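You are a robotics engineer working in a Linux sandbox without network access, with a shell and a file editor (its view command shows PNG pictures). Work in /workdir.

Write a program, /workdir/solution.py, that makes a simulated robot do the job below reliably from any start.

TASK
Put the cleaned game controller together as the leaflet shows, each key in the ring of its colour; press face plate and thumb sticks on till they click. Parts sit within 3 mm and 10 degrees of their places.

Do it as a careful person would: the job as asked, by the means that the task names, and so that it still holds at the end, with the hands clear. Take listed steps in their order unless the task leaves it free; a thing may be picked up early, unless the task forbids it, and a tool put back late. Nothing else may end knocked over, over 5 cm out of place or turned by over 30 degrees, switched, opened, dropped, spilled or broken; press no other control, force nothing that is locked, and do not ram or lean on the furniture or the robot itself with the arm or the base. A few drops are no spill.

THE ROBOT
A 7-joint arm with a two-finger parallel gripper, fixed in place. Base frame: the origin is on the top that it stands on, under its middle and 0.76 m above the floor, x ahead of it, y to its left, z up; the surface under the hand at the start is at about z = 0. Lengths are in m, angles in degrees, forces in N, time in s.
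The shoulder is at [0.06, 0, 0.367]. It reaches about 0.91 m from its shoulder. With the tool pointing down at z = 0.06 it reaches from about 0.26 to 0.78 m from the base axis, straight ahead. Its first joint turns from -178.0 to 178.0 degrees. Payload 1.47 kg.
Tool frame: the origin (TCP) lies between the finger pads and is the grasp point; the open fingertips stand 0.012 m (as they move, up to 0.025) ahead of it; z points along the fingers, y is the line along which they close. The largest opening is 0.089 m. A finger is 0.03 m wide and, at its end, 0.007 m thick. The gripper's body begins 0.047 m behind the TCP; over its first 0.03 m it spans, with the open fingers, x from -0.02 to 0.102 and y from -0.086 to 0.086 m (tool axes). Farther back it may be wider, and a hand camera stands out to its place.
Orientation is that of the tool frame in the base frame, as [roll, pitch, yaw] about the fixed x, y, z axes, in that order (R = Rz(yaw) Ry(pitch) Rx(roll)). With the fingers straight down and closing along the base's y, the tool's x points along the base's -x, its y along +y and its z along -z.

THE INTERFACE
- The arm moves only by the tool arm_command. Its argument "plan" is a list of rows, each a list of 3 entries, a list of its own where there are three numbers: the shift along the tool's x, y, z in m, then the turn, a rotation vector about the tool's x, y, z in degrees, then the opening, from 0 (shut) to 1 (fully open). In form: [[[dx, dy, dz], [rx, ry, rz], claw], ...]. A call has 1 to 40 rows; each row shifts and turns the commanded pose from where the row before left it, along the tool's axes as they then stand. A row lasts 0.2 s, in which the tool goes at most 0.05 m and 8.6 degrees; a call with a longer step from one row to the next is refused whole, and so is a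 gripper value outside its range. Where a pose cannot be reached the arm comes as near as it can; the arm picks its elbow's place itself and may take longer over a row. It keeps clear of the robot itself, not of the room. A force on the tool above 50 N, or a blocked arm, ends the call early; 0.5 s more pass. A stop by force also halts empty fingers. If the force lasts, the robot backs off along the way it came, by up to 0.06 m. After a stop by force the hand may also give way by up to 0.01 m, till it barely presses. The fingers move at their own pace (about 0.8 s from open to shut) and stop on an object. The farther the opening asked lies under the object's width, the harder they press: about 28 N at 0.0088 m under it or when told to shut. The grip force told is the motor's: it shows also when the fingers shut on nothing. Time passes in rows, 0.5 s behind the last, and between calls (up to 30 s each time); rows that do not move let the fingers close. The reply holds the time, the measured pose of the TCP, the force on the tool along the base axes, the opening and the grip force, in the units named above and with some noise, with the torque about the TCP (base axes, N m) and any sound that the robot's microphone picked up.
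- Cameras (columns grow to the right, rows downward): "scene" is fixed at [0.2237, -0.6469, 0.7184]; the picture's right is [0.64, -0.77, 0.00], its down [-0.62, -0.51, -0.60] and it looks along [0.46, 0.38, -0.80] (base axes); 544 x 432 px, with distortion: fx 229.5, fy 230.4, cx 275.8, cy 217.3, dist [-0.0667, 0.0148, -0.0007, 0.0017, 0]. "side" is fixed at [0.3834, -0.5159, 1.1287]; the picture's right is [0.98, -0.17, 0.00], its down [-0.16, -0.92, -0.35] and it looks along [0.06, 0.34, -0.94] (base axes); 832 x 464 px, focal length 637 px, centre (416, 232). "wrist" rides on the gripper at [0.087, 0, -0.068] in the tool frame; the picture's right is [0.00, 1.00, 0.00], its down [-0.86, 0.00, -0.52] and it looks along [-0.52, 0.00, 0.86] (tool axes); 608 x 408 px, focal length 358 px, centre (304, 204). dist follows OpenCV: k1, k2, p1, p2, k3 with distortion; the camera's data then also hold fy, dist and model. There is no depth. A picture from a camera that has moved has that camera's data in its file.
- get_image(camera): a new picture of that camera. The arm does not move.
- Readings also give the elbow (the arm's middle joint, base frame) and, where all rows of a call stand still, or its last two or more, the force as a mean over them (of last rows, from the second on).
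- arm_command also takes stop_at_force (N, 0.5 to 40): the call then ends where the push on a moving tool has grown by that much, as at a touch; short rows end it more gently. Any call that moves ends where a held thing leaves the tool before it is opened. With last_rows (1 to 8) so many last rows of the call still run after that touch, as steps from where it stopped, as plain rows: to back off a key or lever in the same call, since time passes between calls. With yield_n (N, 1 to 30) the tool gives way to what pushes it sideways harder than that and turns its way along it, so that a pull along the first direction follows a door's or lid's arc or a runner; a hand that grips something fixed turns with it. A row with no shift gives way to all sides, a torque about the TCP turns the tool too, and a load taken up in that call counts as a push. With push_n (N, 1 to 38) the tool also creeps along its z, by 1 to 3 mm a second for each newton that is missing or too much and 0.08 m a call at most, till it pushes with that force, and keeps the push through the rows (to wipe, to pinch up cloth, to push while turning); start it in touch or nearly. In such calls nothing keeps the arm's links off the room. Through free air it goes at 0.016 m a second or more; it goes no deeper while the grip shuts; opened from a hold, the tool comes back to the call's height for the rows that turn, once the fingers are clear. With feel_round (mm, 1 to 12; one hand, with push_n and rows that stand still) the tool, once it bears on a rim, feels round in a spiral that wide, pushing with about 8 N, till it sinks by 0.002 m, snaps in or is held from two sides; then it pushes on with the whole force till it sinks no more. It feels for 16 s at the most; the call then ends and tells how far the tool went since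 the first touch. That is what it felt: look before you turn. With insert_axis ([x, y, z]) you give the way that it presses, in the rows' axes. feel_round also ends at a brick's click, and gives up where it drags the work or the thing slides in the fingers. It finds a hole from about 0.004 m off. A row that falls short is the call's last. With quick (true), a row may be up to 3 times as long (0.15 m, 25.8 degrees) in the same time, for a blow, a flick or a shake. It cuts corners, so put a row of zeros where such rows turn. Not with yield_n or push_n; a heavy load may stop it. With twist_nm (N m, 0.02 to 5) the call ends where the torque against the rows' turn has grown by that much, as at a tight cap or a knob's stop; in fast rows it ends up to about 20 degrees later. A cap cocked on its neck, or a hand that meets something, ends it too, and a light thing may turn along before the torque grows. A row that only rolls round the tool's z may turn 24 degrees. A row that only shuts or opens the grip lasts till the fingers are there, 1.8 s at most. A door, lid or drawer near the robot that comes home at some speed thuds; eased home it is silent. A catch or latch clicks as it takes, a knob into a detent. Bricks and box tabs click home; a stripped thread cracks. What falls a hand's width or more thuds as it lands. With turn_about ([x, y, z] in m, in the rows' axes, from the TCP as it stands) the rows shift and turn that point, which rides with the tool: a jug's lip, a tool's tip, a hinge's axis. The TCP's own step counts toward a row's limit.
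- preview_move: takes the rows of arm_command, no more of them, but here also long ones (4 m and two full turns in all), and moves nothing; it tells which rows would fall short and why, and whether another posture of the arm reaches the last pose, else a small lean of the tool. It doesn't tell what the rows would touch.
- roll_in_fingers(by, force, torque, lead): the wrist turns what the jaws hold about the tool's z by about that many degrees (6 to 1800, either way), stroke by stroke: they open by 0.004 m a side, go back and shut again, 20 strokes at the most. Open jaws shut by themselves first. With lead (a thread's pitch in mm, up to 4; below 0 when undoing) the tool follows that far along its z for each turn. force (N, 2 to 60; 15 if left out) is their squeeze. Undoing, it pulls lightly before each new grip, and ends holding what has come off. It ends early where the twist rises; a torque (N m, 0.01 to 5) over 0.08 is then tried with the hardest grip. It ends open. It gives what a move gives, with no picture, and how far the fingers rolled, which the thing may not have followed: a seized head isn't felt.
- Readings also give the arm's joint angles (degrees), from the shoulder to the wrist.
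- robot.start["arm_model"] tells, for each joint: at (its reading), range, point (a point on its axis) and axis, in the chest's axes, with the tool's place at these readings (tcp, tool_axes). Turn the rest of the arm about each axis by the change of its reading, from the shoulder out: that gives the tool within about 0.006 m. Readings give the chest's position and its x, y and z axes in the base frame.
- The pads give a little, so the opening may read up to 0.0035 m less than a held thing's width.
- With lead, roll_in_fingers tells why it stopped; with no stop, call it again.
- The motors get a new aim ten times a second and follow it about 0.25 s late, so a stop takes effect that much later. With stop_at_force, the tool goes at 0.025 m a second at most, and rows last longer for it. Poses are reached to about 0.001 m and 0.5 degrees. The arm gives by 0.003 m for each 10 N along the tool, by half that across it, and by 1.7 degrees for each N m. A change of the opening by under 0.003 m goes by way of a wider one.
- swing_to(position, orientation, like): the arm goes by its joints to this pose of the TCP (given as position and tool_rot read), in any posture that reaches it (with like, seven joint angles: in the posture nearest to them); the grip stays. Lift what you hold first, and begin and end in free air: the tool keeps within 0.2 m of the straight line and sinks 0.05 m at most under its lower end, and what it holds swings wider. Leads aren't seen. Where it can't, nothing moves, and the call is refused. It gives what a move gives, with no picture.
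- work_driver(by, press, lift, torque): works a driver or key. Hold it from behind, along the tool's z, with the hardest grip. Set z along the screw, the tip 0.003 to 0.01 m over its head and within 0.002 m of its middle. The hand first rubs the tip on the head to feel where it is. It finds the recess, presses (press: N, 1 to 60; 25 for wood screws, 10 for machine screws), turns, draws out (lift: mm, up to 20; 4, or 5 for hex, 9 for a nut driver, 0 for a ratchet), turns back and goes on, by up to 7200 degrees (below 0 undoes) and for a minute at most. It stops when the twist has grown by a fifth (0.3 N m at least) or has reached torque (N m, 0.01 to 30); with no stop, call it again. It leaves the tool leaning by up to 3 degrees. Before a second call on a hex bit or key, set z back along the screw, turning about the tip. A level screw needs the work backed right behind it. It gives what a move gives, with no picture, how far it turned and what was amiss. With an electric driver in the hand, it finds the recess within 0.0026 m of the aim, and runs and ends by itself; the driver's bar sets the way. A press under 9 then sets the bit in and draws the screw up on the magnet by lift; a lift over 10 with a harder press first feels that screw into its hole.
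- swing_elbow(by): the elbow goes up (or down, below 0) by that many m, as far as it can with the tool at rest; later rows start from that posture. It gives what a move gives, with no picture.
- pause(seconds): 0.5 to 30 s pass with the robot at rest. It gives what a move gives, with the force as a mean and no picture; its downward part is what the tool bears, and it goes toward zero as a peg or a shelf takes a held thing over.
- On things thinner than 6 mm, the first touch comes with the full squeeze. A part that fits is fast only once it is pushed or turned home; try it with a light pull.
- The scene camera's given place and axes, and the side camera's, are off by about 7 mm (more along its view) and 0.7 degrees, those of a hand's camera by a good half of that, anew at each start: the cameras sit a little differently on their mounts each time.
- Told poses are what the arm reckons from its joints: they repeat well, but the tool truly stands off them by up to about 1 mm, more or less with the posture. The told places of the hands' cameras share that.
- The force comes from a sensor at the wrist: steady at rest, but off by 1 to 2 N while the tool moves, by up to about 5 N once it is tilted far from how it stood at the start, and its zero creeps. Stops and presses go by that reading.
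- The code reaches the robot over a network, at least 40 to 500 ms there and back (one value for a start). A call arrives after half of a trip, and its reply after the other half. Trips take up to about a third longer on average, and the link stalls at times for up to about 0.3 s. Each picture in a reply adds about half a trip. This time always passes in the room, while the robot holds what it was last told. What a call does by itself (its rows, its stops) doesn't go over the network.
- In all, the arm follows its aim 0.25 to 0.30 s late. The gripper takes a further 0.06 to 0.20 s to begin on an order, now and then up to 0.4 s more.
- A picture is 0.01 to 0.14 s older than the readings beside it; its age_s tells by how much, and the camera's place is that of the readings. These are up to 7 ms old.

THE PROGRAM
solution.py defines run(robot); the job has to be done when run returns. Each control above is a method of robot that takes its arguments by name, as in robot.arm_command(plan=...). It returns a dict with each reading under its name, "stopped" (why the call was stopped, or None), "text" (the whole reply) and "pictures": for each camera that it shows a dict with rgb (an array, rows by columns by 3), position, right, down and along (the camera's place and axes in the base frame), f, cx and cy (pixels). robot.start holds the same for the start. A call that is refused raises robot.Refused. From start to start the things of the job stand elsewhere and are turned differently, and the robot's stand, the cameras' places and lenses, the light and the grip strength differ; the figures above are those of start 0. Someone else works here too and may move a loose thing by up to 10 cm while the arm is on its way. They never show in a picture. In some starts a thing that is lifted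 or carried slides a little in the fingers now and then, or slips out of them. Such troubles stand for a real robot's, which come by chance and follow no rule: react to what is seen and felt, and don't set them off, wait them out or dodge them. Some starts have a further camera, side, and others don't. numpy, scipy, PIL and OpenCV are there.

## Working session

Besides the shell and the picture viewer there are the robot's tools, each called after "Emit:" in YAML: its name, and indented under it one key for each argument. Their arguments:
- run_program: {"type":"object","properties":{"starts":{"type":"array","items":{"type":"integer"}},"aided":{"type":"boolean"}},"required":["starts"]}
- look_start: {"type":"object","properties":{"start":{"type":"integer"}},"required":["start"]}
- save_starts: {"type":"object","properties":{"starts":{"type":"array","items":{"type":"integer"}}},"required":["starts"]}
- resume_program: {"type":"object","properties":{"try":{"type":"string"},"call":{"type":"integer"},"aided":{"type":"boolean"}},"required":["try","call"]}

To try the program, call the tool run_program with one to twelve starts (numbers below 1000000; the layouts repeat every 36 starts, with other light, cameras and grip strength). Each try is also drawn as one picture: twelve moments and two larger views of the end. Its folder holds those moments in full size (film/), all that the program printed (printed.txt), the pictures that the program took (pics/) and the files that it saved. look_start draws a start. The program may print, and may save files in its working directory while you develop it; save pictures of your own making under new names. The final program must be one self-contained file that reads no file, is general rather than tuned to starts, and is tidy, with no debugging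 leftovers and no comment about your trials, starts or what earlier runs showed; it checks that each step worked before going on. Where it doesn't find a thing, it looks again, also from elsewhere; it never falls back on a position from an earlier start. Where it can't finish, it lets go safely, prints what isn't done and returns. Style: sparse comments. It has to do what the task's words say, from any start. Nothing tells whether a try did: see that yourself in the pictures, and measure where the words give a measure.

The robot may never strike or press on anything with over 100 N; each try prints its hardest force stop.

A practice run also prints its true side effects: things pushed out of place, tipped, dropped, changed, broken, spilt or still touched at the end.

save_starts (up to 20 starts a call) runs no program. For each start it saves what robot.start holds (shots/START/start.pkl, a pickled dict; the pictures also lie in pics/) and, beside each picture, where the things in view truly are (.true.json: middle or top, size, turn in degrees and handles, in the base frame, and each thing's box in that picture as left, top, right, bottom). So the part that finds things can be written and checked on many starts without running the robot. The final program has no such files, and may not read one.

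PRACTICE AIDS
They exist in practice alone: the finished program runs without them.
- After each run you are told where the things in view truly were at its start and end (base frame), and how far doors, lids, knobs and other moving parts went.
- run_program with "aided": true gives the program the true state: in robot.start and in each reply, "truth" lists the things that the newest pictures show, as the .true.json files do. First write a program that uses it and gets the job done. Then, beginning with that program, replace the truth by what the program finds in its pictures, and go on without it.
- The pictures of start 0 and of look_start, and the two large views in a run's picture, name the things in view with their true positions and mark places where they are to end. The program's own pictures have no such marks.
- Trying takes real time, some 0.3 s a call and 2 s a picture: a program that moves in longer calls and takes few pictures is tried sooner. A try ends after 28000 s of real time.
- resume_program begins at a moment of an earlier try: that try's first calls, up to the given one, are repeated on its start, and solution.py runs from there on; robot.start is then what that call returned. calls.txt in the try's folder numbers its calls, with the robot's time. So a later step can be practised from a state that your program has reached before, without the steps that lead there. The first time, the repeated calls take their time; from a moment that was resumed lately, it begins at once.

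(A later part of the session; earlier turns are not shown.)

```bash
cd /workdir; cat src/b_vision.py src/c_things.py
```

```text
# ---------------------------------------------------------------- pictures and edge fitting

def sample(image, pixels, border=0):
    pixels = np.asarray(pixels, np.float32)
    return cv2.remap(image, pixels[..., 0], pixels[..., 1], cv2.INTER_LINEAR, borderValue=border)


def edge_field(rgb):
    """The directions of a picture's edges as doubled angles; weak edges and soft shadows count less."""
    fine, soft = (np.gradient(cv2.GaussianBlur(np.log(rgb + 30), (0, 0), blur), axis=(0, 1)) for blur in (0.9, 2.5))
    sharp = (np.hypot(*map(norm, fine)) - np.hypot(*map(norm, soft))).clip(0)[..., None] ** 2
    dy, dx = fine
    field = unit(np.dstack([(dx * dx - dy * dy).sum(2), (2 * dx * dy).sum(2)])) * sharp / (sharp + 0.016 ** 2)
    return cv2.GaussianBlur(np.float32(field), (0, 0), 0.6)


class Picture:
    """A wrist picture with the tool pose at which it was taken."""

    def __init__(self, data, tool, opening, mount):
        self.rgb = np.asarray(data["rgb"], np.float32)
        self.f, self.centre = data["f"], np.array([data["cx"], data["cy"]])
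        self.tool, self.opening = tool, opening
        self.field = edge_field(self.rgb)
        self.camera = self.tool @ mount
        self.to_camera = inv(self.camera)
        self.eye = self.camera[:3, 3]
        self.fingers = self.mask([apply(self.tool, corners(b)) for b in finger_boxes(self.opening)], 2)
        self.contrast = np.float32(~self.fingers)

    def project(self, points):
        p = apply(self.to_camera, points)
        return self.centre + self.f * p[..., :2] / np.maximum(p[..., 2:], 5.0)

    def normals(self, points, tangents):
        return unit((self.project(points + 0.1 * tangents) - self.project(points))[:, ::-1] * (-1, 1))

    def on_level(self, pixel, z):
        ray = (pixel - self.centre) / self.f @ self.camera[:3, :2].T + self.camera[:3, 2]
        return self.eye + ray * (z - self.eye[2]) / np.minimum(ray[..., 2:], -0.01)

    def ground(self, z):
        """The point at height z behind each pixel."""
        return self.on_level(np.dstack(np.indices(self.rgb.shape[:2])[::-1]), z)

    def mask(self, pieces, grow=0):
        """The pixels covered by convex pieces."""
        out = np.zeros(self.rgb.shape[:2], np.uint8)
        for piece in pieces:
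            ahead = piece[apply(self.to_camera, piece)[:, 2] > 20]
            if len(ahead) > 2:
                cv2.fillConvexPoly(out, cv2.convexHull(np.round(self.project(ahead) * 8).astype(np.int32)), 1, shift=3)
        return cv2.dilate(out, np.ones((2 * grow + 1,) * 2, np.uint8)) > 0

    def shows(self, pixels, hidden=None):
        hidden = self.fingers if hidden is None else hidden | self.fingers
        h, w = hidden.shape
        u, v = np.round(pixels).astype(int).T
        inside = (u > 3) & (u < w - 4) & (v > 3) & (v < h - 4)
        return inside & ~hidden[v.clip(0, h - 1), u.clip(0, w - 1)]

    def colours(self, points):
        """The colours at those of the points that show."""
        pixels = self.project(points)
        return sample(self.rgb, pixels[None])[0, self.shows(pixels)]

    def profiles(self, pixels, normals, steps):
        at = (pixels[:, None] + steps[:, None] * normals[:, None]).astype(np.float32)
        return cv2.remap(self.rgb, at[..., 0], at[..., 1], cv2.INTER_CUBIC, borderMode=cv2.BORDER_REPLICATE)


def find_edges(shape, picture, pixels, normals, reach):
    """Distance along each normal to the best edge within reach, and that edge's strength."""
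    steps = np.arange(-reach - 2, reach + 2.01, 0.25)
    slope = shape.slope(picture.profiles(pixels, normals, steps))
    peak = (slope >= np.roll(slope, 1, 1)) & (slope >= np.roll(slope, -1, 1)) & (np.abs(steps) <= reach)
    score = np.where(peak, slope * np.exp(-0.5 * (steps / reach) ** 2), 0)
    row, i = np.arange(len(pixels)), score.argmax(1).clip(1, len(steps) - 2)
    a, b, c = slope[row, i - 1], slope[row, i], slope[row, i + 1]
    return steps[i] + 0.125 * ((a - c) / np.minimum(a - 2 * b + c, -1e-6)).clip(-1, 1), score[row, i]


def fit(shape, start, pictures, spread, reaches=(4, 3, 2, 1.5, 1.5), hide=(), axes=np.eye(3)):
    """Moves a shape from its start pose onto the edges in the pictures.

    `spread` says how far it may shift and turn along `axes`, `hide` lists pieces that may cover it.
    Gives the pose and the share of the shape's edges that were found there.
    """
    T, share = start, 0.0
    basis = np.kron(np.eye(2), axes)
    prior = basis @ np.diag(1 / np.square(np.asarray(spread, float))) @ basis.T
    hidden = [p.mask(hide, 2) for p in pictures]
    for reach in reaches:
        slopes, gaps, found = [], [], []
        for picture, covered in zip(pictures, hidden):
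            points, normals = shape.edges(T, picture)
            seen = picture.shows(picture.project(points), covered)
            if seen.sum() < 4:
                continue
            points, normals = points[seen], normals[seen]
            pixels = picture.project(points)
            gap, strength = find_edges(shape, picture, pixels, normals, reach)
            rate = np.stack([((picture.project(points + 0.1 * e) - pixels) * normals).sum(1) * 10
                             for e in np.eye(3)], 1)
            slopes.append(np.c_[rate, np.radians(np.cross(points - T[:3, 3], rate))])
            gaps.append(gap)
            found.append(strength > 1)
        if sum(map(len, gaps)) < 12:
            return T, 0.0
        J, gap, found = np.vstack(slopes), np.concatenate(gaps), np.concatenate(found)
        drift, step = offset(start, T), np.zeros(6)
        for scale in np.geomspace(reach, 0.15 * reach, 6):
            weight = found / (1 + ((gap - J @ step) / scale) ** 2) / (0.5 * reach) ** 2
            step = np.linalg.solve(J.T @ (J * weight[:, None]) + prior, J.T @ (gap * weight) - prior @ drift)
        T = nudged(T, step[:3], step[3:])
        share = np.mean(found & (np.abs(gap - J @ step) < 0.6))
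    return T, share


class Face:
    """The bright top of the shell or the plate, given as loops with the bright side on their left."""

    def __init__(self, loops, spacing=2.0):
        self.points, self.tangents = (np.vstack(x) for x in zip(*(along(loop, spacing) for loop in loops)))

    def edges(self, T, picture):
        points = apply(T, self.points)
        return points, picture.normals(points, self.tangents @ T[:3, :3].T)

    @staticmethod
    def slope(colours):
        return -gaussian_filter1d(colours.max(2), 2, axis=1, order=1) / 0.7


def find_drawing(picture, drawing, z):
    """The likeliest poses of a flat coloured drawing (2 mm a pixel) that lies at height z."""
    def tone(rgb):
        logs = np.log(rgb + 8)
        grey = logs.mean(2)
        return np.dstack([logs - grey[..., None], 0.3 * (grey - cv2.GaussianBlur(grey, (0, 0), 8))])

    middle = picture.on_level(picture.centre, z)
    grid = (np.arange(340) - 170) * 2.0
    pixels = picture.project(middle + np.dstack(np.meshgrid(grid, grid) + (np.zeros((340, 340)),)))
    top_view = tone(sample(cv2.GaussianBlur(picture.rgb, (0, 0), 0.8), pixels, (90, 90, 90)))
    drawing, half = tone(drawing), (len(drawing) - 1) / 2
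    peaks = []
    for yaw in range(0, 360, 4):
        turned = cv2.warpAffine(drawing, cv2.getRotationMatrix2D((half, half), -yaw, 1), drawing.shape[:2],
                                borderMode=cv2.BORDER_REPLICATE)
        _, match, _, at = cv2.minMaxLoc(cv2.matchTemplate(top_view, turned, cv2.TM_CCOEFF_NORMED))
        peaks.append((match, yaw, *at))
    return [pose(middle + (2 * (u + half - 170), 2 * (v + half - 170), 0), (0, 0, yaw))
            for _, yaw, u, v in sorted(peaks, reverse=True)[:12]]


def best_fit(shape, starts, *how):
    """The best of the fits from several starts; a good one ends the search."""
    best = starts[0], 0.0
    for start in starts:
        best = max(best, fit(shape, start, *how), key=lambda found: found[1])
        if best[1] > 0.8:
            break
    return best


def find_mat(pictures):
    """The rough pose of the blue mat from pictures with told camera places, and how much of it shows."""
    grid = np.dstack(np.meshgrid(np.arange(-200, 1000, 5.0), np.arange(-750, 750, 5.0), 6.0))
    blue = np.zeros(grid.shape[:2], np.float32)
    for data in pictures:
        p = (grid - np.array(data["position"]) * 1000) @ np.array([data["right"], data["down"], data["along"]]).T
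        ray = (p[..., :2] / np.maximum(p[..., 2:], 1)).clip(-2, 2)
        k1, k2 = data.get("dist", (0, 0))[:2]
        square = norm(ray)[..., None] ** 2
        pixels = (data["cx"], data["cy"]) + data["f"] * ray * (1 + k1 * square + k2 * square ** 2)
        logs = np.log(sample(cv2.GaussianBlur(np.float32(data["rgb"]), (0, 0), 1), pixels) + 8)
        blue = np.maximum(blue, ((logs[..., 2] - logs[..., 0] - 0.3) / 0.25).clip(0, 1))
    best = []
    for yaw in range(0, 180, 2):
        stencil = np.zeros((141, 141), np.float32)
        for grow, value in ((35, -2), (0, 1)):
            outline = apply(pose(turn=(0, 0, yaw)), level(rectangle(270 + grow, 110 + grow), 0))[:, :2]
            cv2.fillPoly(stencil, [np.round(outline / 5 + 70).astype(np.int32)], value)
        _, match, _, at = cv2.minMaxLoc(cv2.filter2D(blue, -1, stencil, borderType=cv2.BORDER_CONSTANT))
        best.append((match / np.sum(stencil > 0), yaw, *at))
    match, yaw, u, v = max(best)
    facing_robot = grid[v, u] @ toward(yaw + 90) > 0
    return pose(grid[v, u], (0, 0, yaw if facing_robot else yaw - 180)), match


def draw(patches):
    image = np.full((360, 360, 3), (55, 85, 120), np.uint8)
    for outline, colour in patches:
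        cv2.fillPoly(image, [np.round(outline * 2 + 179.5).astype(np.int32)], colour)
    return cv2.resize(image, (90, 90), interpolation=cv2.INTER_AREA).astype(np.float32)


# ---------------------------------------------------------------- the controller
# The shell's frame: origin under its middle, x toward the push keys, y away from the grips.

HALF_OUTLINE = np.array([
    (0, -15.6), (19.7, -15.6), (28.1, -16.8), (33.6, -20.3), (39.2, -27.3), (43.1, -32.8), (48.6, -41.3),
    (53.0, -45.8), (58.4, -47.8), (64.7, -48.3), (70.0, -46.7), (73.8, -43.2), (76.9, -37.5), (78.8, -30.0),
    (79.4, -20.3), (79.3, -14.1), (78.8, -3.7), (77.6, 8.5), (76.5, 16.9), (74.8, 26.0), (71.9, 34.0),
    (67.6, 40.5), (62.4, 45.2), (55.9, 48.0), (48.1, 47.9), (39.8, 46.0), (30.0, 44.0), (20.1, 43.1),
    (9.7, 42.3), (0, 42.1)])
OUTLINE = np.vstack([HALF_OUTLINE, HALF_OUTLINE[-2:0:-1] * (-1, 1)])
RIM_POINTS, RIM_TANGENTS = along(OUTLINE, 3.0)
INNER_RIM = RIM_POINTS + 2.75 * RIM_TANGENTS[:, ::-1] * (-1, 1)
RINGS = [(36.5, 19.15), (63.5, 19.15), (50.0, 32.65), (50.0, 5.65)]
POSTS = [(-19.0, -0.85), (19.0, -0.85)]
WELLS = [(-62.0, -28.9), (62.0, -28.9)]
BAY, CROSS = (0.0, 25.0), (-50.0, 19.15)
MAT_TOP, BOARD, RIM, PLATE_THICK = 6.0, 12.0, 18.0, 9.0

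SHELL = Face([level(OUTLINE, RIM), level(INNER_RIM[::-1], RIM),
              level(plus(15.8, 7.0, CROSS), 17.6), level(plus(13.95, 5.1, CROSS)[::-1], 17.6)]
             + [level(circle(7.7, c), 17.7) for c in RINGS] + [level(circle(5.65, c)[::-1], 17.7) for c in RINGS]
             + [level(rectangle(7.1, 7.1, c), 17.4) for c in POSTS])
SHELL_SOLID = np.vstack([skin(OUTLINE, 0, BOARD, 3)] + [skin(circle(2, c, 8), 17, 31, 2) for c in POSTS]
                        + [SHELL.points, SHELL.points - 3 * UP])
PLATE_HOLES = [circle(6.5, c) for c in RINGS + POSTS] + [plus(14.55, 5.73, CROSS)]
PLATE_FACE = Face([level(loop, PLATE_THICK / 2) for loop in [OUTLINE] + [hole[::-1] for hole in PLATE_HOLES]])
SHELL_DRAWING = draw([(OUTLINE, (165, 165, 165)), (INNER_RIM, (45, 95, 55))]
                     + [(rectangle(7, 7, c), (165, 165, 165)) for c in POSTS]
                     + [(rectangle(18, 10, BAY), (100, 100, 100))] + [(circle(8.5, c), (90, 90, 90)) for c in WELLS])
PLATE_DRAWING = draw([(OUTLINE, (165, 165, 165))] + [(hole, (30, 45, 65)) for hole in PLATE_HOLES])


# ---------------------------------------------------------------- the bench
# Its frame is the shell's as that lies in its jig, with the origin on the mat.

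MAT = rectangle(270, 110, (0, 6))
SHELF_FRONT, SHELF_UNDERSIDE, WALL_RAIL = -18.0, 694.0, 285.0
BENCH_FRONT = -350.0
RACK, RACK_TOP = rectangle(71, 11.5, (182, -58.7)), 5.0
RACK_HOLES = np.array([(x, -58.7) for x in (125, 163, 201, 239)])
PEGS = [skin(circle(1.5, c, 4), 0, 10, 3) for c in ((135, 66), (185, 66))]
JIG = [skin(rectangle(*size), 0, 10, 3) for size in
       ((5, 22.5, (-85, -10.5)), (5, 22.5, (85, -10.5)), (15, 5.5, (0, 49)), (20, 5, (0, -21)))]
FURNISHINGS = [points - MAT_TOP * UP for points in (
    np.vstack([[(x, -35 + 0.57 * z, z) for x in np.arange(285, 700, 12) for z in np.linspace(0, 265, 28)],  # leaflet
               [(285, y, z) for z in np.linspace(0, 265, 28) for y in np.arange(-35 + 0.57 * z, 160, 10)]]),
    skin(circle(62, (-25, 237)), 0, 147, 12), skin(circle(14, (-80, 228), 8), 120, 147, 12),  # jug, spout
    skin(np.array([(30, 239), (83, 249), (80, 264), (27, 254.0)]), 20, 140, 10),  # handle
    skin(circle(38, (-165, 181)), 0, 12, 12), skin(circle(18, (-165, 181)), 0, 90, 12),  # funnel
    skin(circle(45, (-235, 281)), 0, 185, 15), skin(circle(135, (-400, 221)), 0, 100, 20))]  # soap, bowl
SCALE = skin(rectangle(85, 110, (245, 245)), -MAT_TOP, 13, 6)
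ROBOT_BASE = [skin(rectangle(142, 172, (0, 30)), 68, 100, 12), skin(circle(70, (60, 0)), 100, 420, 20),
              skin(circle(135), 0, 68, 20), skin(circle(32, (-85, 174)), 100, 900, 25)]


def ground_at(bench, points):
    """The height of the bench top, the mat or the rack under each point."""
    p = apply(inv(bench), points)[..., :2]
    on_mat, on_rack = (((p > box[3]) & (p < box[1])).all(-1) for box in (MAT, RACK))
    in_hole = norm(p[..., None, :] - RACK_HOLES).min(-1) < 6.5
    return bench[2, 3] + MAT_TOP * (on_mat - 1) + RACK_TOP * (on_rack & ~in_hole)


class Room:
    """Obstacles as points, each with the margin that the hand keeps, a height to stay above, and grasps to shun."""

    def __init__(self, bench, things, floor, shunned):
        self.bench, self.floor, self.shunned = bench, floor, shunned
        groups = [(apply(bench, np.vstack(FURNISHINGS)), 7), (np.vstack(ROBOT_BASE), 13), (apply(bench, SCALE), 2.5),
                  (apply(bench, np.vstack(PEGS + JIG + [skin(RACK, 0, RACK_TOP, 3), level(along(MAT, 3)[0], 0)])), 1), *things]
        self.points = np.vstack([g for g, _ in groups]).T.copy()
        self.margins = np.concatenate([np.full(len(g), m) for g, m in groups])
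        self.large = cKDTree(np.vstack([g for g, _ in groups[:3]]))

    def clearances(self, tool, boxes, shifts):
        """The room round boxes that ride with the tool, for each of several shifts along the tool's axes."""
        ends, moves = apply(tool, corners(boxes)), shifts @ tool[:3, :3].T
        low = ends[ends[:, 2] <= max(ends[:, 2].min(), self.floor + 35 - moves[:, 2].min())] + moves[:, None]
        least = (low[..., 2] - ground_at(self.bench, low).clip(self.floor)).min(1)
        least = least.clip(None, min(20.0, WALL_RAIL + 40 - apply(inv(self.bench), ends)[:, 1].max()))
        near = ((self.points > (ends.min(0) + moves.min(0) - 30)[:, None])
                & (self.points < (ends.max(0) + moves.max(0) + 30)[:, None])).all(0)
        points, margins = tool[:3, :3].T @ (self.points[:, near] - tool[:3, 3:]), self.margins[near]
        first, last, shifts = shifts.min(0)[:, None], shifts.max(0)[:, None], np.float32(shifts.T[..., None])
        for box in boxes[..., None]:
            before, beyond = box[0::2] - points, points - box[1::2]
            close = np.maximum(before + first, beyond - last).max(0) - margins < (12 if len(least) == 1 else 4)
            if close.any():
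                before, beyond = (np.float32(gaps[:, None, close] - margins[close]) for gaps in (before, beyond))
                least = np.minimum(least, np.maximum(before + shifts, beyond - shifts).max(0).min(1))
        return least

    def clearance(self, tool, opening, load=()):
        """The room round the hand, and round the boxes that bound its load."""
        return self.clearances(tool, np.vstack([hand_boxes(opening), *load]), np.zeros((1, 3)))[0]

    def headroom(self, links):
        """The room round each of the links' balls."""
        p = apply(inv(self.bench), links)
        beyond = (SHELF_FRONT, SHELF_UNDERSIDE) - p[..., 1:]
        shelf = norm(beyond.clip(0)) + beyond.max(-1).clip(None, 0)
        return np.min([shelf, WALL_RAIL - p[..., 1], self.large.query(links)[0]], axis=0) - LINK_RADIUS


def postures_for(arm, goal, room):
    """The postures at the goal that keep the links clear, the easiest first, and how strained that one is."""
    joints = arm.chain.postures(goal)
    if not len(joints):
        return joints, np.inf
    size, headroom = np.abs(joints), room.headroom(arm.chain.links(joints)).min(1)
    strains = (size - (0, 60, 0, 167, 70, 0, 155)).clip(0) @ (0, 1, 0.3, 2, 1, 0, 0.5) + 0.1 * size[:, 4]
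    strains = np.where(headroom > 20, strains + (42 - headroom).clip(0), np.inf)
    return joints[np.argsort(strains)[:np.isfinite(strains).sum()]], strains.min()


def ducked(arm, joints, room):
    """Postures on a way that takes the links ever farther from the shelf and the wall."""
    steps = np.array([(*step, 0, 0, 0) for step in itertools.product((-3, 0, 3), repeat=4)])
    for _ in range(6):
        options = (joints + steps).clip(*(arm.chain.limits + (5, -5)).T)
        joints = options[np.exp(-room.headroom(arm.chain.links(options)) / 10).sum(1).argmin()]
        yield joints


def route(arm, goal, room, load, wide):
    """Postures to pass through on a clear way to the goal posture, or None; a wide way turns the hand high up."""
    nodes = [arm.joints, goal]
    opening = max(arm.opening, arm.asked)
    ends, at_ends = arm.chain.place(np.array(nodes))[0], room.headroom(arm.chain.links(np.array(nodes)))
    hand_needs = min(7.0, *(room.clearance(T, opening, load) - 0.5 for T in ends))

    def toll(a, b):
        """What a leg costs beyond its length: more the nearer the links come to anything, endless if it is blocked."""
        way = np.linspace(nodes[a], nodes[b], int(np.abs((nodes[b] - nodes[a]) * LEVERS).max() / 14) + 3)
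        headroom = room.headroom(arm.chain.links(way)).min(0)
        headroom[headroom > at_ends[a:min(b + 1, 2)].min(0, initial=np.inf) - 1] = np.inf
        if headroom.min() < 18 or any(room.clearance(T, opening, load) < hand_needs for T in arm.chain.place(way)[0]):
            return np.inf
        return 40 * max(0, 35 - headroom.min())

    if not wide and not toll(0, 1):
        return [goal]
    front = bearing(apply(room.bench, (60, -150, 0)) - SHOULDER)
    for T, end in zip(ends, nodes[:2]):
        stops = [tool_pose(SHOULDER * (1, 1, 0) + 350 * toward(angle) + z * UP, angle + 180)
                 for angle in (front - 55, front, azimuth(T)) for z in ((210,) if wide else (max(T[2, 3], 90), 210))]
        nodes += [np.r_[joints[:6], end[6].clip(-170, 170)] for stop in stops for joints in postures_for(arm, stop, room)[0][:1]]
        for rise in () if wide else (20, 50, 110):
            raised = postures_for(arm, nudged(T, rise * UP), room)[0]
            nodes += [*raised[:1], *sorted(raised, key=lambda joints: norm((joints - end) * LEVERS))[:1]]
        nodes += [np.r_[max(joints[0] - away, -170), joints[1:]]
                  for joints in (end, *list(ducked(arm, end, room))[1::3]) for away in (0, 30, 60) if away or joints is not end]
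    lengths = 60 + norm((np.array(nodes)[:, None] - nodes) * LEVERS)
    costs, checked = lengths.copy(), set()
    while True:
        distance, onward = dijkstra(costs, indices=1, return_predecessors=True)
        if np.isinf(distance[0]):
            return None
        path = [0]
        while path[-1] != 1:
            path.append(onward[path[-1]])
        leg = next((leg for leg in map(tuple, np.sort([path[:-1], path[1:]], 0).T) if leg not in checked), None)
        if leg is None:
            return [nodes[k] for k in path[1:]]
        checked.add(leg)
        costs[leg] = costs[leg[::-1]] = lengths[leg] + toll(*leg)
```

```bash
cd /workdir; cat src/d_parts.py src/e_holds.py
```

```text
# ---------------------------------------------------------------- the loose parts

OVERTURN = pose(turn=(180, 0, 0))


def lathe(*profile):
    return np.vstack([level(circle(radius), z) for radius, z in profile])


def block(a, b, height):
    return np.vstack([level(rectangle(a - 1.2, b - 1.2), 0), prism(rectangle(a, b), 1.2, height)])


class Kind:
    """A sort of part: convex pieces, with the origin moved to their middle.

    `tint` is its colour as log(red / green) and log(blue / green), `period` the turn after which it looks the same
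    (0 if round), and `rests` the ways it can lie, each a roll about its axis and then a tilt, upright first.
    A grip is the pose of the patch between the pads, its half sizes along x and z, and the part's width there.
    """

    def __init__(self, name, pieces, tint, contrast, period, rests, grips, top=None):
        self.name, self.tint, self.contrast, self.period = name, np.array(tint), contrast, period
        self.half = max(p[:, 2].max() for p in pieces) / 2
        self.pieces = [p - self.half * UP for p in pieces]
        self.points = np.vstack(self.pieces)
        self.radius = norm(self.points).max()
        self.solid = np.vstack([skin(cv2.convexHull(np.float32(p[:, :2]))[:, 0], p[:, 2].min(), p[:, 2].max(), 3)
                                for p in self.pieces])
        self.top = None if top is None else along(level(top, self.half), 1.0)
        self.rests = [self.resting(*rest) for rest in rests]
        self.grips = [(nudged(patch, -self.half * UP), *sizes) for patch, *sizes in grips]
        self.likes = np.array([pose(turn=(0, 0, turn)) for turn in range(0, 360, period or 15)])

    def grounded(self, T):
        """The pose, shifted so that the part stands on the origin's level, over it."""
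        return nudged(T, -T[:3, 3] - (self.points @ T[2, :3]).min() * UP)

    def resting(self, roll, tilt):
        return self.grounded(pose(turn=(0, tilt, 0)) @ pose(turn=(0, 0, roll)))

    def headings(self, rest):
        return np.arange(0, 360, 15) if abs(rest[2, 2]) < 0.99 else np.arange(0, self.period or 1, 10)

    def edges(self, T, picture):
        """Points of the outline and of the top's rim, with their normals in the picture."""
        pieces = [apply(T, p) for p in self.pieces]
        hulls = [p[cv2.convexHull(np.float32(picture.project(p)), returnPoints=False)[:, 0]] for p in pieces]
        spacing = 0.7 * picture.f / norm(T[:3, 3] - picture.eye)
        loops = [along(hull, spacing, picture.project(hull)) for hull in hulls]
        if len(hulls) == 2:
            for k, other in enumerate(picture.project(hull) for hull in hulls[::-1]):
                outward = unit(np.roll(other, -1, 0) - other)[:, ::-1] * (1, -1)
                free = ((picture.project(loops[k][0])[:, None] - other) * outward).sum(2).max(1) > -0.05
                loops[k] = loops[k][0][free], loops[k][1][free]
        if self.top and T[:3, 2] @ (picture.eye - apply(T, self.half * UP)) > 0:
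            loops.append((apply(T, self.top[0]), self.top[1] @ T[:3, :3].T))
        points, tangents = (np.vstack(x) for x in zip(*loops))
        return points, picture.normals(points, tangents)

    @staticmethod
    def slope(colours):
        return norm(gaussian_filter1d(colours, 2, axis=1, order=1)) / 0.7

    def off_colour(self, tint):
        """How far colours are from this kind's, which glare may pale."""
        palest = 1 if norm(self.tint) < 0.3 else 0.9 if self.tint[1] > 0 else 0.45
        depth = np.clip(tint @ self.tint / norm(self.tint) ** 2, palest, 1.5)
        return norm(tint - depth[..., None] * self.tint)

    def righted(self, T, pictures):
        """The pose, turned over if the pictures show that the part is the other way up."""
        return T


class Battery(Kind):
    """The battery, whose top is told from its underside by the print."""

    def righted(self, T, pictures):
        grid = np.dstack(np.meshgrid(np.arange(-15, 15, 0.5), np.arange(-7, 7, 0.5), self.half))
        for side in (T, T @ OVERTURN):
            faces = [sample(p.rgb[..., 0], p.project(apply(side, grid))) + 8 for p in pictures
                     if side[:3, 2] @ unit(p.eye - side[:3, 3]) > 0.6]
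            ink = [np.percentile(1 - f / cv2.morphologyEx(f, cv2.MORPH_CLOSE, np.ones((7, 7))), 96) for f in faces]
            if ink:
                return side if max(ink) > 0.17 else side @ OVERTURN
        return T


class Plate(Kind):
    """The face plate, which is told by its top alone."""

    edges, slope = PLATE_FACE.edges, staticmethod(Face.slope)


KEYS = [Kind(f"{colour} key", [lathe((4.2, 0), (5.4, 1.2), (5.4, 17.4), (3.6, 19.8), (1.0, 20.5))], tint, contrast, 0,
             [(0, 0), (0, 90)], [(pose(9.3 * UP), 0, 8.1, 10.8), (pose(10.25 * UP, (90, 0, 0)), 1, 1, 20.5)])
        for colour, tint, contrast in (("blue", (-0.36, 0.5), 0.28), ("red", (0.86, -0.09), 0.5),
                                       ("yellow", (0.17, -1.07), 0.5), ("green", (-0.64, -0.53), 0.5))]
BATTERY = Battery("battery", [block(17.9, 9.9, 13)], (0.41, -0.84), 0.45, 180, [(0, 0), (90, 90), (0, 90)],
                  [(pose(7.1 * UP, 90 * UP), 9.9, 5.9, 35.8), (pose(7.1 * UP), 17.9, 5.9, 19.8)], rectangle(17.9, 9.9))
MOTOR = Kind("motor", [lathe((6.8, 0), (8, 1.2), (8, 11.8), (6.9, 13))], (-0.03, 0), 0.13, 0, [(0, 0), (0, 90)],
             [(pose(6.5 * UP), 0, 5.3, 16), (pose(6.5 * UP, (90, 0, 0)), 4.8, 4.8, 13)], circle(6.9))
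CROSS_KEY = Kind("cross key", [block(13.2, 4.45, 20), block(4.45, 13.2, 20)], (-0.04, 0.1), 0.24, 90,
                 [(0, 0), (0, 90), (45, 90)],
                 [(pose(10.6 * UP), 4.45, 9.4, 26.4), (pose(10.6 * UP, 45 * UP), 6.2, 9.4, 25)], plus(13.2, 4.45))
STICK = Kind("thumb stick", [lathe((4.55, 0), (4.55, 17)), lathe((9.4, 17), (9.4, 24.2), (8.8, 24.9))], (-0.04, 0.1),
             0.24, 0, [(0, 0), (0, 90), (0, 74.5), (0, 180)], [(pose(20.6 * UP), 0, 3.6, 18.8), (pose(6 * UP), 0, 6, 9.1)])
PLATE = Plate("face plate", [prism(OUTLINE, 0, PLATE_THICK)], (0, 0.01), 0, 360, [(0, 0)],
              [(pose((0, 13.5, 4.5), turn * UP), 12, 4.5, 58.2) for turn in (0, 180)])
PLATE.solid = skin(OUTLINE, -PLATE.half, PLATE.half, 3)
KINDS = [*KEYS, BATTERY, MOTOR, CROSS_KEY, STICK]


class Part:
    def __init__(self, kind, T, share, sure=False):
        self.kind, self.pose, self.share, self.sure = kind, T, share, sure
        self.centre = T[:3, 3]
        self.pieces = [apply(T, p) for p in kind.pieces]


def tint_of(rgb, white):
    logs = np.log(rgb + 8) - np.log(white + 8)
    return logs[..., ::2] - logs[..., 1:2]


def standing_out(picture, bench, covers):
    """How much each pixel differs from the bare rack, mat or bench top; nothing where these are covered."""
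    size = picture.f / picture.eye[2]
    smooth = cv2.GaussianBlur(picture.rgb, (0, 0), 0.7 * size)
    rack, mat = (picture.mask([apply(bench, skin(*box, 30))]) for box in ((RACK, 0, RACK_TOP), (MAT, -MAT_TOP, 0)))
    holes = picture.mask([apply(bench, level(circle(6, c), RACK_TOP)) for c in RACK_HOLES])
    searched = ~picture.fingers & ~picture.mask(covers, 2) & (apply(inv(bench), picture.ground(0))[..., 1] > BENCH_FRONT)
    contrast = np.ones(mat.shape)
    for surface in (rack & ~holes, mat & (holes | ~rack), ~mat):
        if (surface & searched).any():
            alone = np.where((surface & searched)[..., None], smooth, np.median(smooth[surface & searched], 0))
            around = np.float32(cv2.medianBlur(np.uint8(alone), 2 * int(32 * size) + 1))
            shade = np.abs(np.log((smooth[..., 1] + 8) / (around[..., 1] + 8)))
            differs = norm(tint_of(smooth, around)) + 0.3 * shade.clip(0, 0.5)
            contrast = np.where(cv2.dilate(np.uint8(surface), np.ones((5, 5))), np.minimum(contrast, differs), contrast)
    return contrast * searched


def spots(picture, contrast):
    """The middles of the patches that stand out and have edges on several sides."""
    size = picture.f / picture.eye[2]
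    contrast = cv2.morphologyEx(np.float32(contrast), cv2.MORPH_OPEN, np.ones((int(4 * size),) * 2))
    contrast = cv2.GaussianBlur(contrast, (0, 0), 3 * size)
    edged = cv2.GaussianBlur(norm(picture.field), (0, 0), 7 * size) - norm(cv2.GaussianBlur(picture.field, (0, 0), 7 * size))
    peaks = (contrast == cv2.dilate(contrast, np.ones((int(12 * size),) * 2))) & (contrast > 0.06) & (edged > 0.05)
    return np.argwhere(peaks)[:, ::-1]


def doubled(normals):
    return np.c_[normals[:, 0] ** 2 - normals[:, 1] ** 2, 2 * normals.prod(1)]


def guesses(kind, rests, picture, pixel, floor, white):
    """For each rest, the pose near a pixel that best matches the picture's edges and colours."""
    cell = picture.f / norm(picture.on_level(pixel, floor) - picture.eye)
    reach, half = int(10 + 0.5 * kind.radius), int(1.4 * kind.radius)
    steps = np.arange(-half - reach, half + reach + 1) * cell
    patch = sample(cv2.blur(picture.rgb, (int(cell / 2) * 2 + 1,) * 2), np.dstack(np.meshgrid(steps, steps)) + pixel)
    scene = np.float32(np.dstack([edge_field(patch), np.exp(-(kind.off_colour(tint_of(patch, white)) / 0.17) ** 2)]))
    for rest in rests:
        z, best = floor + rest[2, 3], []
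        for heading in kind.headings(rest):
            T = nudged(rest, picture.on_level(pixel, z) - rest[:3, 3], (0, 0, heading))
            points, normals = kind.edges(T, picture)
            cells = np.round((picture.project(points) - pixel) / cell + half).astype(np.int32).clip(0, 2 * half)
            inside = cv2.fillConvexPoly(np.zeros((2 * half + 1,) * 2, np.float32), cv2.convexHull(cells), 1)
            stencil = inside[..., None] * np.float32([0, 0, 0.5]) / inside.sum()
            np.add.at(stencil[..., :2], (cells[:, 1], cells[:, 0]), doubled(normals) / len(cells))
            _, match, _, at = cv2.minMaxLoc(cv2.matchTemplate(scene, stencil, cv2.TM_CCORR))
            middle = picture.on_level(pixel + (np.array(at) - reach) * cell, z)
            best.append((match, kind, rest, nudged(T, middle - T[:3, 3])))
        yield max(best, key=lambda b: b[0])


def support(kind, T, pictures):
    """How well the pictures' edges bear out a part's outline, up to 1."""
    votes = []
    for picture in pictures:
        points, normals = kind.edges(T, picture)
        pixels = picture.project(points)
        seen = picture.shows(pixels)
        if seen.mean() > 0.4:
            votes += list((sample(picture.field, pixels[None, seen])[0] * doubled(normals[seen])).sum(1))
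    return np.mean(votes or [0])


def likeness(kind, T, pictures, white):
    """How well the pictures bear out a part's outline and colour, up to 1."""
    insides = [picture.mask([apply(T, 0.9 * p) for p in kind.pieces]) & (picture.contrast > 0) for picture in pictures]
    colours = np.vstack([picture.rgb[inside] for picture, inside in zip(pictures, insides)])
    if len(colours) < 30 or kind.off_colour(np.median(tint_of(colours, white), 0)) > 0.21:
        return 0.0
    contrast = np.median(np.concatenate([picture.contrast[inside] for picture, inside in zip(pictures, insides)]))
    return support(kind, T, pictures) * min(1, contrast / kind.contrast) ** 2


def footings(kind, rest, T, eye, pictures, bench):
    """Fits a part seen from the eye at T: on each level near it, and leaning from one level to the other."""
    ring = level(circle(15, n=12), 0)
    levels = ground_at(bench, T[:3, 3] + ring)
    doubt = 0.06 * (rest is not kind.rests[0])

    def at(floor):
        return nudged(T, (T[:3, 3] - eye) * (floor + rest[2, 3] - T[2, 3]) / (T[2, 3] - eye[2]))

    for floor in np.unique(levels):
        fitted = fit(kind, at(floor), pictures, (3, 3, 0.4, 0.2, 0.2, 10))[0]
        if ground_at(bench, fitted[:3, 3] + ring / 6).max() == floor:
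            yield fitted, doubt
    if np.ptp(levels):
        uphill = unit((levels - levels.mean()) @ ring)
        fitted = fit(kind, nudged(at(levels.min() + 3), turn=16 * np.cross(uphill, UP)), pictures, (3, 3, 2, 6, 6, 10))[0]
        if abs(lean_of(fitted) - lean_of(rest)) > 6:
            yield fitted, doubt + 0.04


def recognise(pictures, bench, white, covers, wanted=lambda point: True, known=()):
    """The parts that the pictures show, the surest first; those known from before have a head start."""
    found, tried = [], []
    for picture in pictures:
        picture.contrast = standing_out(picture, bench, covers)
    for part in known:
        fitted = fit(part.kind, part.pose, pictures, (3, 3, 0.4, 0.2, 0.2, 10))[0]
        found.append(Part(part.kind, fitted, likeness(part.kind, fitted, pictures, white) + 0.03))
    for picture in pictures:
        smooth = cv2.blur(picture.rgb, (5, 5))
        for pixel in spots(picture, picture.contrast):
            point, tint = picture.on_level(pixel, 14), tint_of(smooth[pixel[1], pixel[0]], white)
            options = [guess for kind in KINDS if wanted(point) and kind.off_colour(tint) < 0.28
                       for guess in guesses(kind, kind.rests, picture, pixel, ground_at(bench, point), white)]
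            for match, kind, rest, T in options:
                if match < 0.45 or any(r is rest and norm(offset(U, T)[:3]) < 1.5 for r, U in tried) \
                        or likeness(kind, T, [picture], white) < 0.15:
                    continue
                tried.append((rest, T))
                found += [Part(kind, fitted, likeness(kind, fitted, pictures, white) - doubt)
                          for fitted, doubt in footings(kind, rest, T, picture.eye, pictures, bench)]
    parts, taken = [], False
    for part in sorted((p for p in found if p.share > 0.25), key=lambda p: -p.share):
        area = np.array([picture.mask(part.pieces) for picture in pictures])
        if (area & taken).sum() < 0.4 * area.sum():
            parts.append(part)
            taken = taken | area
    return parts


def changes(picture, earlier, z, region):
    """The points at height z within a region where the picture differs from an earlier one, the plainest first."""
    size, ground = picture.f / (picture.eye[2] - z), picture.ground(z)
    now, then = (np.log(cv2.GaussianBlur(rgb, (0, 0), 1) + 15) for rgb in (picture.rgb, sample(earlier.rgb, earlier.project(ground))))
    searched = picture.mask([region]) & ~picture.fingers & ~earlier.fingers
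    differs = now - then - np.median((now - then)[searched], 0)
    differs = (norm(differs - differs.mean(2, keepdims=True)) + 0.5 * np.abs(differs.mean(2))) * searched
    differs = cv2.morphologyEx(np.float32(differs), cv2.MORPH_OPEN, np.ones((int(3.5 * size),) * 2))
    differs = cv2.GaussianBlur(differs, (0, 0), 4 * size)
    peaks = (differs == cv2.dilate(differs, np.ones((int(24 * size),) * 2))) & (differs > 0.05)
    note("changes", np.sort(differs[peaks])[::-1] * 100)
    return ground[peaks][np.argsort(-differs[peaks])]


def tumbled(kind, pictures, eye, point, white):
    """The likeliest pose of a part that lies anyhow near the line of sight from the eye through the point, or None."""
    rests = [kind.resting(roll, tilt) for tilt in range(0, 181 if kind is STICK or kind in KEYS else 91, 18)
             for roll in np.arange(0, (kind.period if tilt else 0) or 1, 22.5)]
    found = []
    for picture in pictures:
        options = guesses(kind, rests, picture, picture.project(point), point[2] - 6, white)
        rays = [[nudged(T, step * unit(T[:3, 3] - picture.eye)) for step in range(-16, 17, 2)]
                for *_, T in sorted(options, key=lambda option: -option[0])]
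        rays = [[T for T in ray if norm(np.cross(T[:3, 3] - point, unit(point - eye))) < kind.radius + 2] for ray in rays]
        for ray in list(filter(None, rays))[:6]:
            T = fit(kind, max(ray, key=lambda U: support(kind, U, pictures)), pictures, (3, 3, 3, 12, 12, 12))[0]
            found.append(Part(kind, kind.righted(T, pictures), likeness(kind, T, pictures, white), True))
    return max(found, key=lambda part: part.share, default=None)


# ---------------------------------------------------------------- choosing a hold

WIDE_GAP, NARROW_GAP = 10.0, 5.0  # how much wider than the part the fingers open
STRAIGHT_HOLDS = (0, 8, -8, 16, -16), (0, 2, -2, 6, -6, 10.5, -10.5)  # pitches, and places across the pads
ANY_HOLDS = range(-180, 180, 5), tuple(np.arange(-15, 16, 1.5))

# `tool` is the tool's pose in the part's frame and `span` tells how much of the part the pads cover;
# `source` and `goal` are the part's poses at both ends of the carry, turned to suit the hold.
Plan = collections.namedtuple("Plan", "tool width span source goal cost")


@functools.cache
class Holds:
    """The holds that share a grip and a pitch, and differ by shifts of the tool."""

    def __init__(self, kind, grip, pitch, asides):
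        patch, across, high, self.width = kind.grips[grip]
        turn = tool_pose((0, 0, 0), 0, pitch)
        self.tool = patch @ turn @ pose(-tip_reach(self.width) * UP)
        aside, deep = np.array(list(itertools.product(asides, range(-8, 13)))).T[..., None]
        x, z = np.meshgrid(np.linspace(-across, across, 9), np.linspace(-high, high, 33))
        x, _, z = apply(inv(turn), np.c_[x.ravel(), np.zeros(x.size), z.ravel()]).T
        covered = (np.abs(x + aside) < 13.8) & (z < deep - 1.7) & (z > deep - 24)
        spans = sum(share * (np.where(covered, v, -99).max(1) - np.where(covered, v, 99).min(1))
                    for v, share in ((x, 0.25), (z, 1)))
        body = apply(inv(patch @ turn), kind.solid)
        x, _, z = body[np.abs(body[:, 1]) > self.width / 2 + 1.5].T
        usable = (spans > 1.5) & ~((np.abs(x + aside) < 17) & (z < deep + 1.5)).any(1)
        self.shifts, self.spans = np.c_[-aside, 0 * aside, deep][usable], spans[usable]
        self.doubts = 60 / self.spans + 0.15 * np.abs(aside[usable, 0]) + 0.05 * abs(pitch)


def workable(tool):
    """Whether the hand can work at this tilt and roll."""
    tilt = np.degrees(np.arctan2(tool[..., 2, 0], -tool[..., 2, 2]))
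    return (tilt > -37) & (tilt < 67) & (np.abs(tool[..., 2, 1]) < 0.38)


class Carry:
    """The ways to take up a part from its pose and bring it to a goal."""

    def __init__(self, arm, kind, start, holds, room):
        self.arm, self.kind, self.starts, self.room = arm, kind, start @ kind.likes, room
        families = (Holds(kind, grip, pitch, holds[1]) for grip in range(len(kind.grips)) for pitch in holds[0])
        self.families = [f for f in families if len(f.spans) and workable(self.starts @ f.tool).any()]
        self.pickups, self.strains = functools.cache(self.pickups), {}

    def costs(self, holds, T, room, gap, open_to):
        """What it costs to work with each of the holds at the part's pose T, of those that are still open to choice."""
        tool, costs = T @ holds.tool, np.full(len(open_to), np.inf)

        def clearances(rise, gap, which):
            boxes = np.vstack([hand_boxes(holds.width + gap), finger_boxes(holds.width)])
            return room.clearances(nudged(tool, rise * UP), boxes, holds.shifts[which])

        costs[open_to] = 80 * (-clearances(-1, NARROW_GAP, open_to)).clip(0)
        for failed in room.shunned:
            if norm(offset(failed, tool)[3:]) < 25:
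                costs[norm(apply(tool, holds.shifts) - failed[:3, 3]) < 5] = np.inf
        free = costs < 105
        if free.any():
            place = tuple(np.round(np.r_[tool[:3, 3] / 40, tool[:3, 1:3].ravel() * 8]))
            if place not in self.strains:
                self.strains[place] = postures_for(self.arm, tool, room)[1]
            costs[free] += (1.5 * (4 - clearances(4, gap, free)).clip(0) ** 2 + 12 * abs(tool[2, 1])
                            + max(self.strains[place] / 3, self.strains[place] - 15))
        return np.where(free, costs, np.inf)

    def pickups(self, holds):
        """For each of the holds, the least cost of taking the part, and the turn of the part that gives it."""
        starts = self.starts[workable(self.starts @ holds.tool)]
        costs = np.array([self.costs(holds, T, self.room, WIDE_GAP, holds.spans > 0) for T in starts])
        return costs.min(0) + holds.doubts, starts[costs.argmin(0)]

    def to(self, goals, room):
        """The best plan that ends at one of the goals, each a pose and its cost, or None."""
        ends = np.array([T @ self.kind.likes for T, _ in goals]).reshape(-1, 4, 4)
        extras = np.repeat([cost for _, cost in goals], len(self.kind.likes))
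        least, plan = 1000.0, None
        for holds in sorted(self.families, key=lambda holds: holds.doubts.min()):
            suited = workable(ends @ holds.tool)
            for goal, extra in sorted(zip(ends[suited], extras[suited]), key=lambda end: end[1]):
                if holds.doubts.min() + extra > least - 1:
                    break
                costs, sources = self.pickups(holds)
                open_to = costs + extra < least - 1
                if not open_to.any():
                    break
                costs = costs + extra + self.costs(holds, goal, room, NARROW_GAP, open_to)
                k = costs.argmin()
                if costs[k] < least:
                    least = costs[k]
                    plan = Plan(holds.tool @ pose(holds.shifts[k]), holds.width, holds.spans[k], sources[k], goal, least)
        return plan
```

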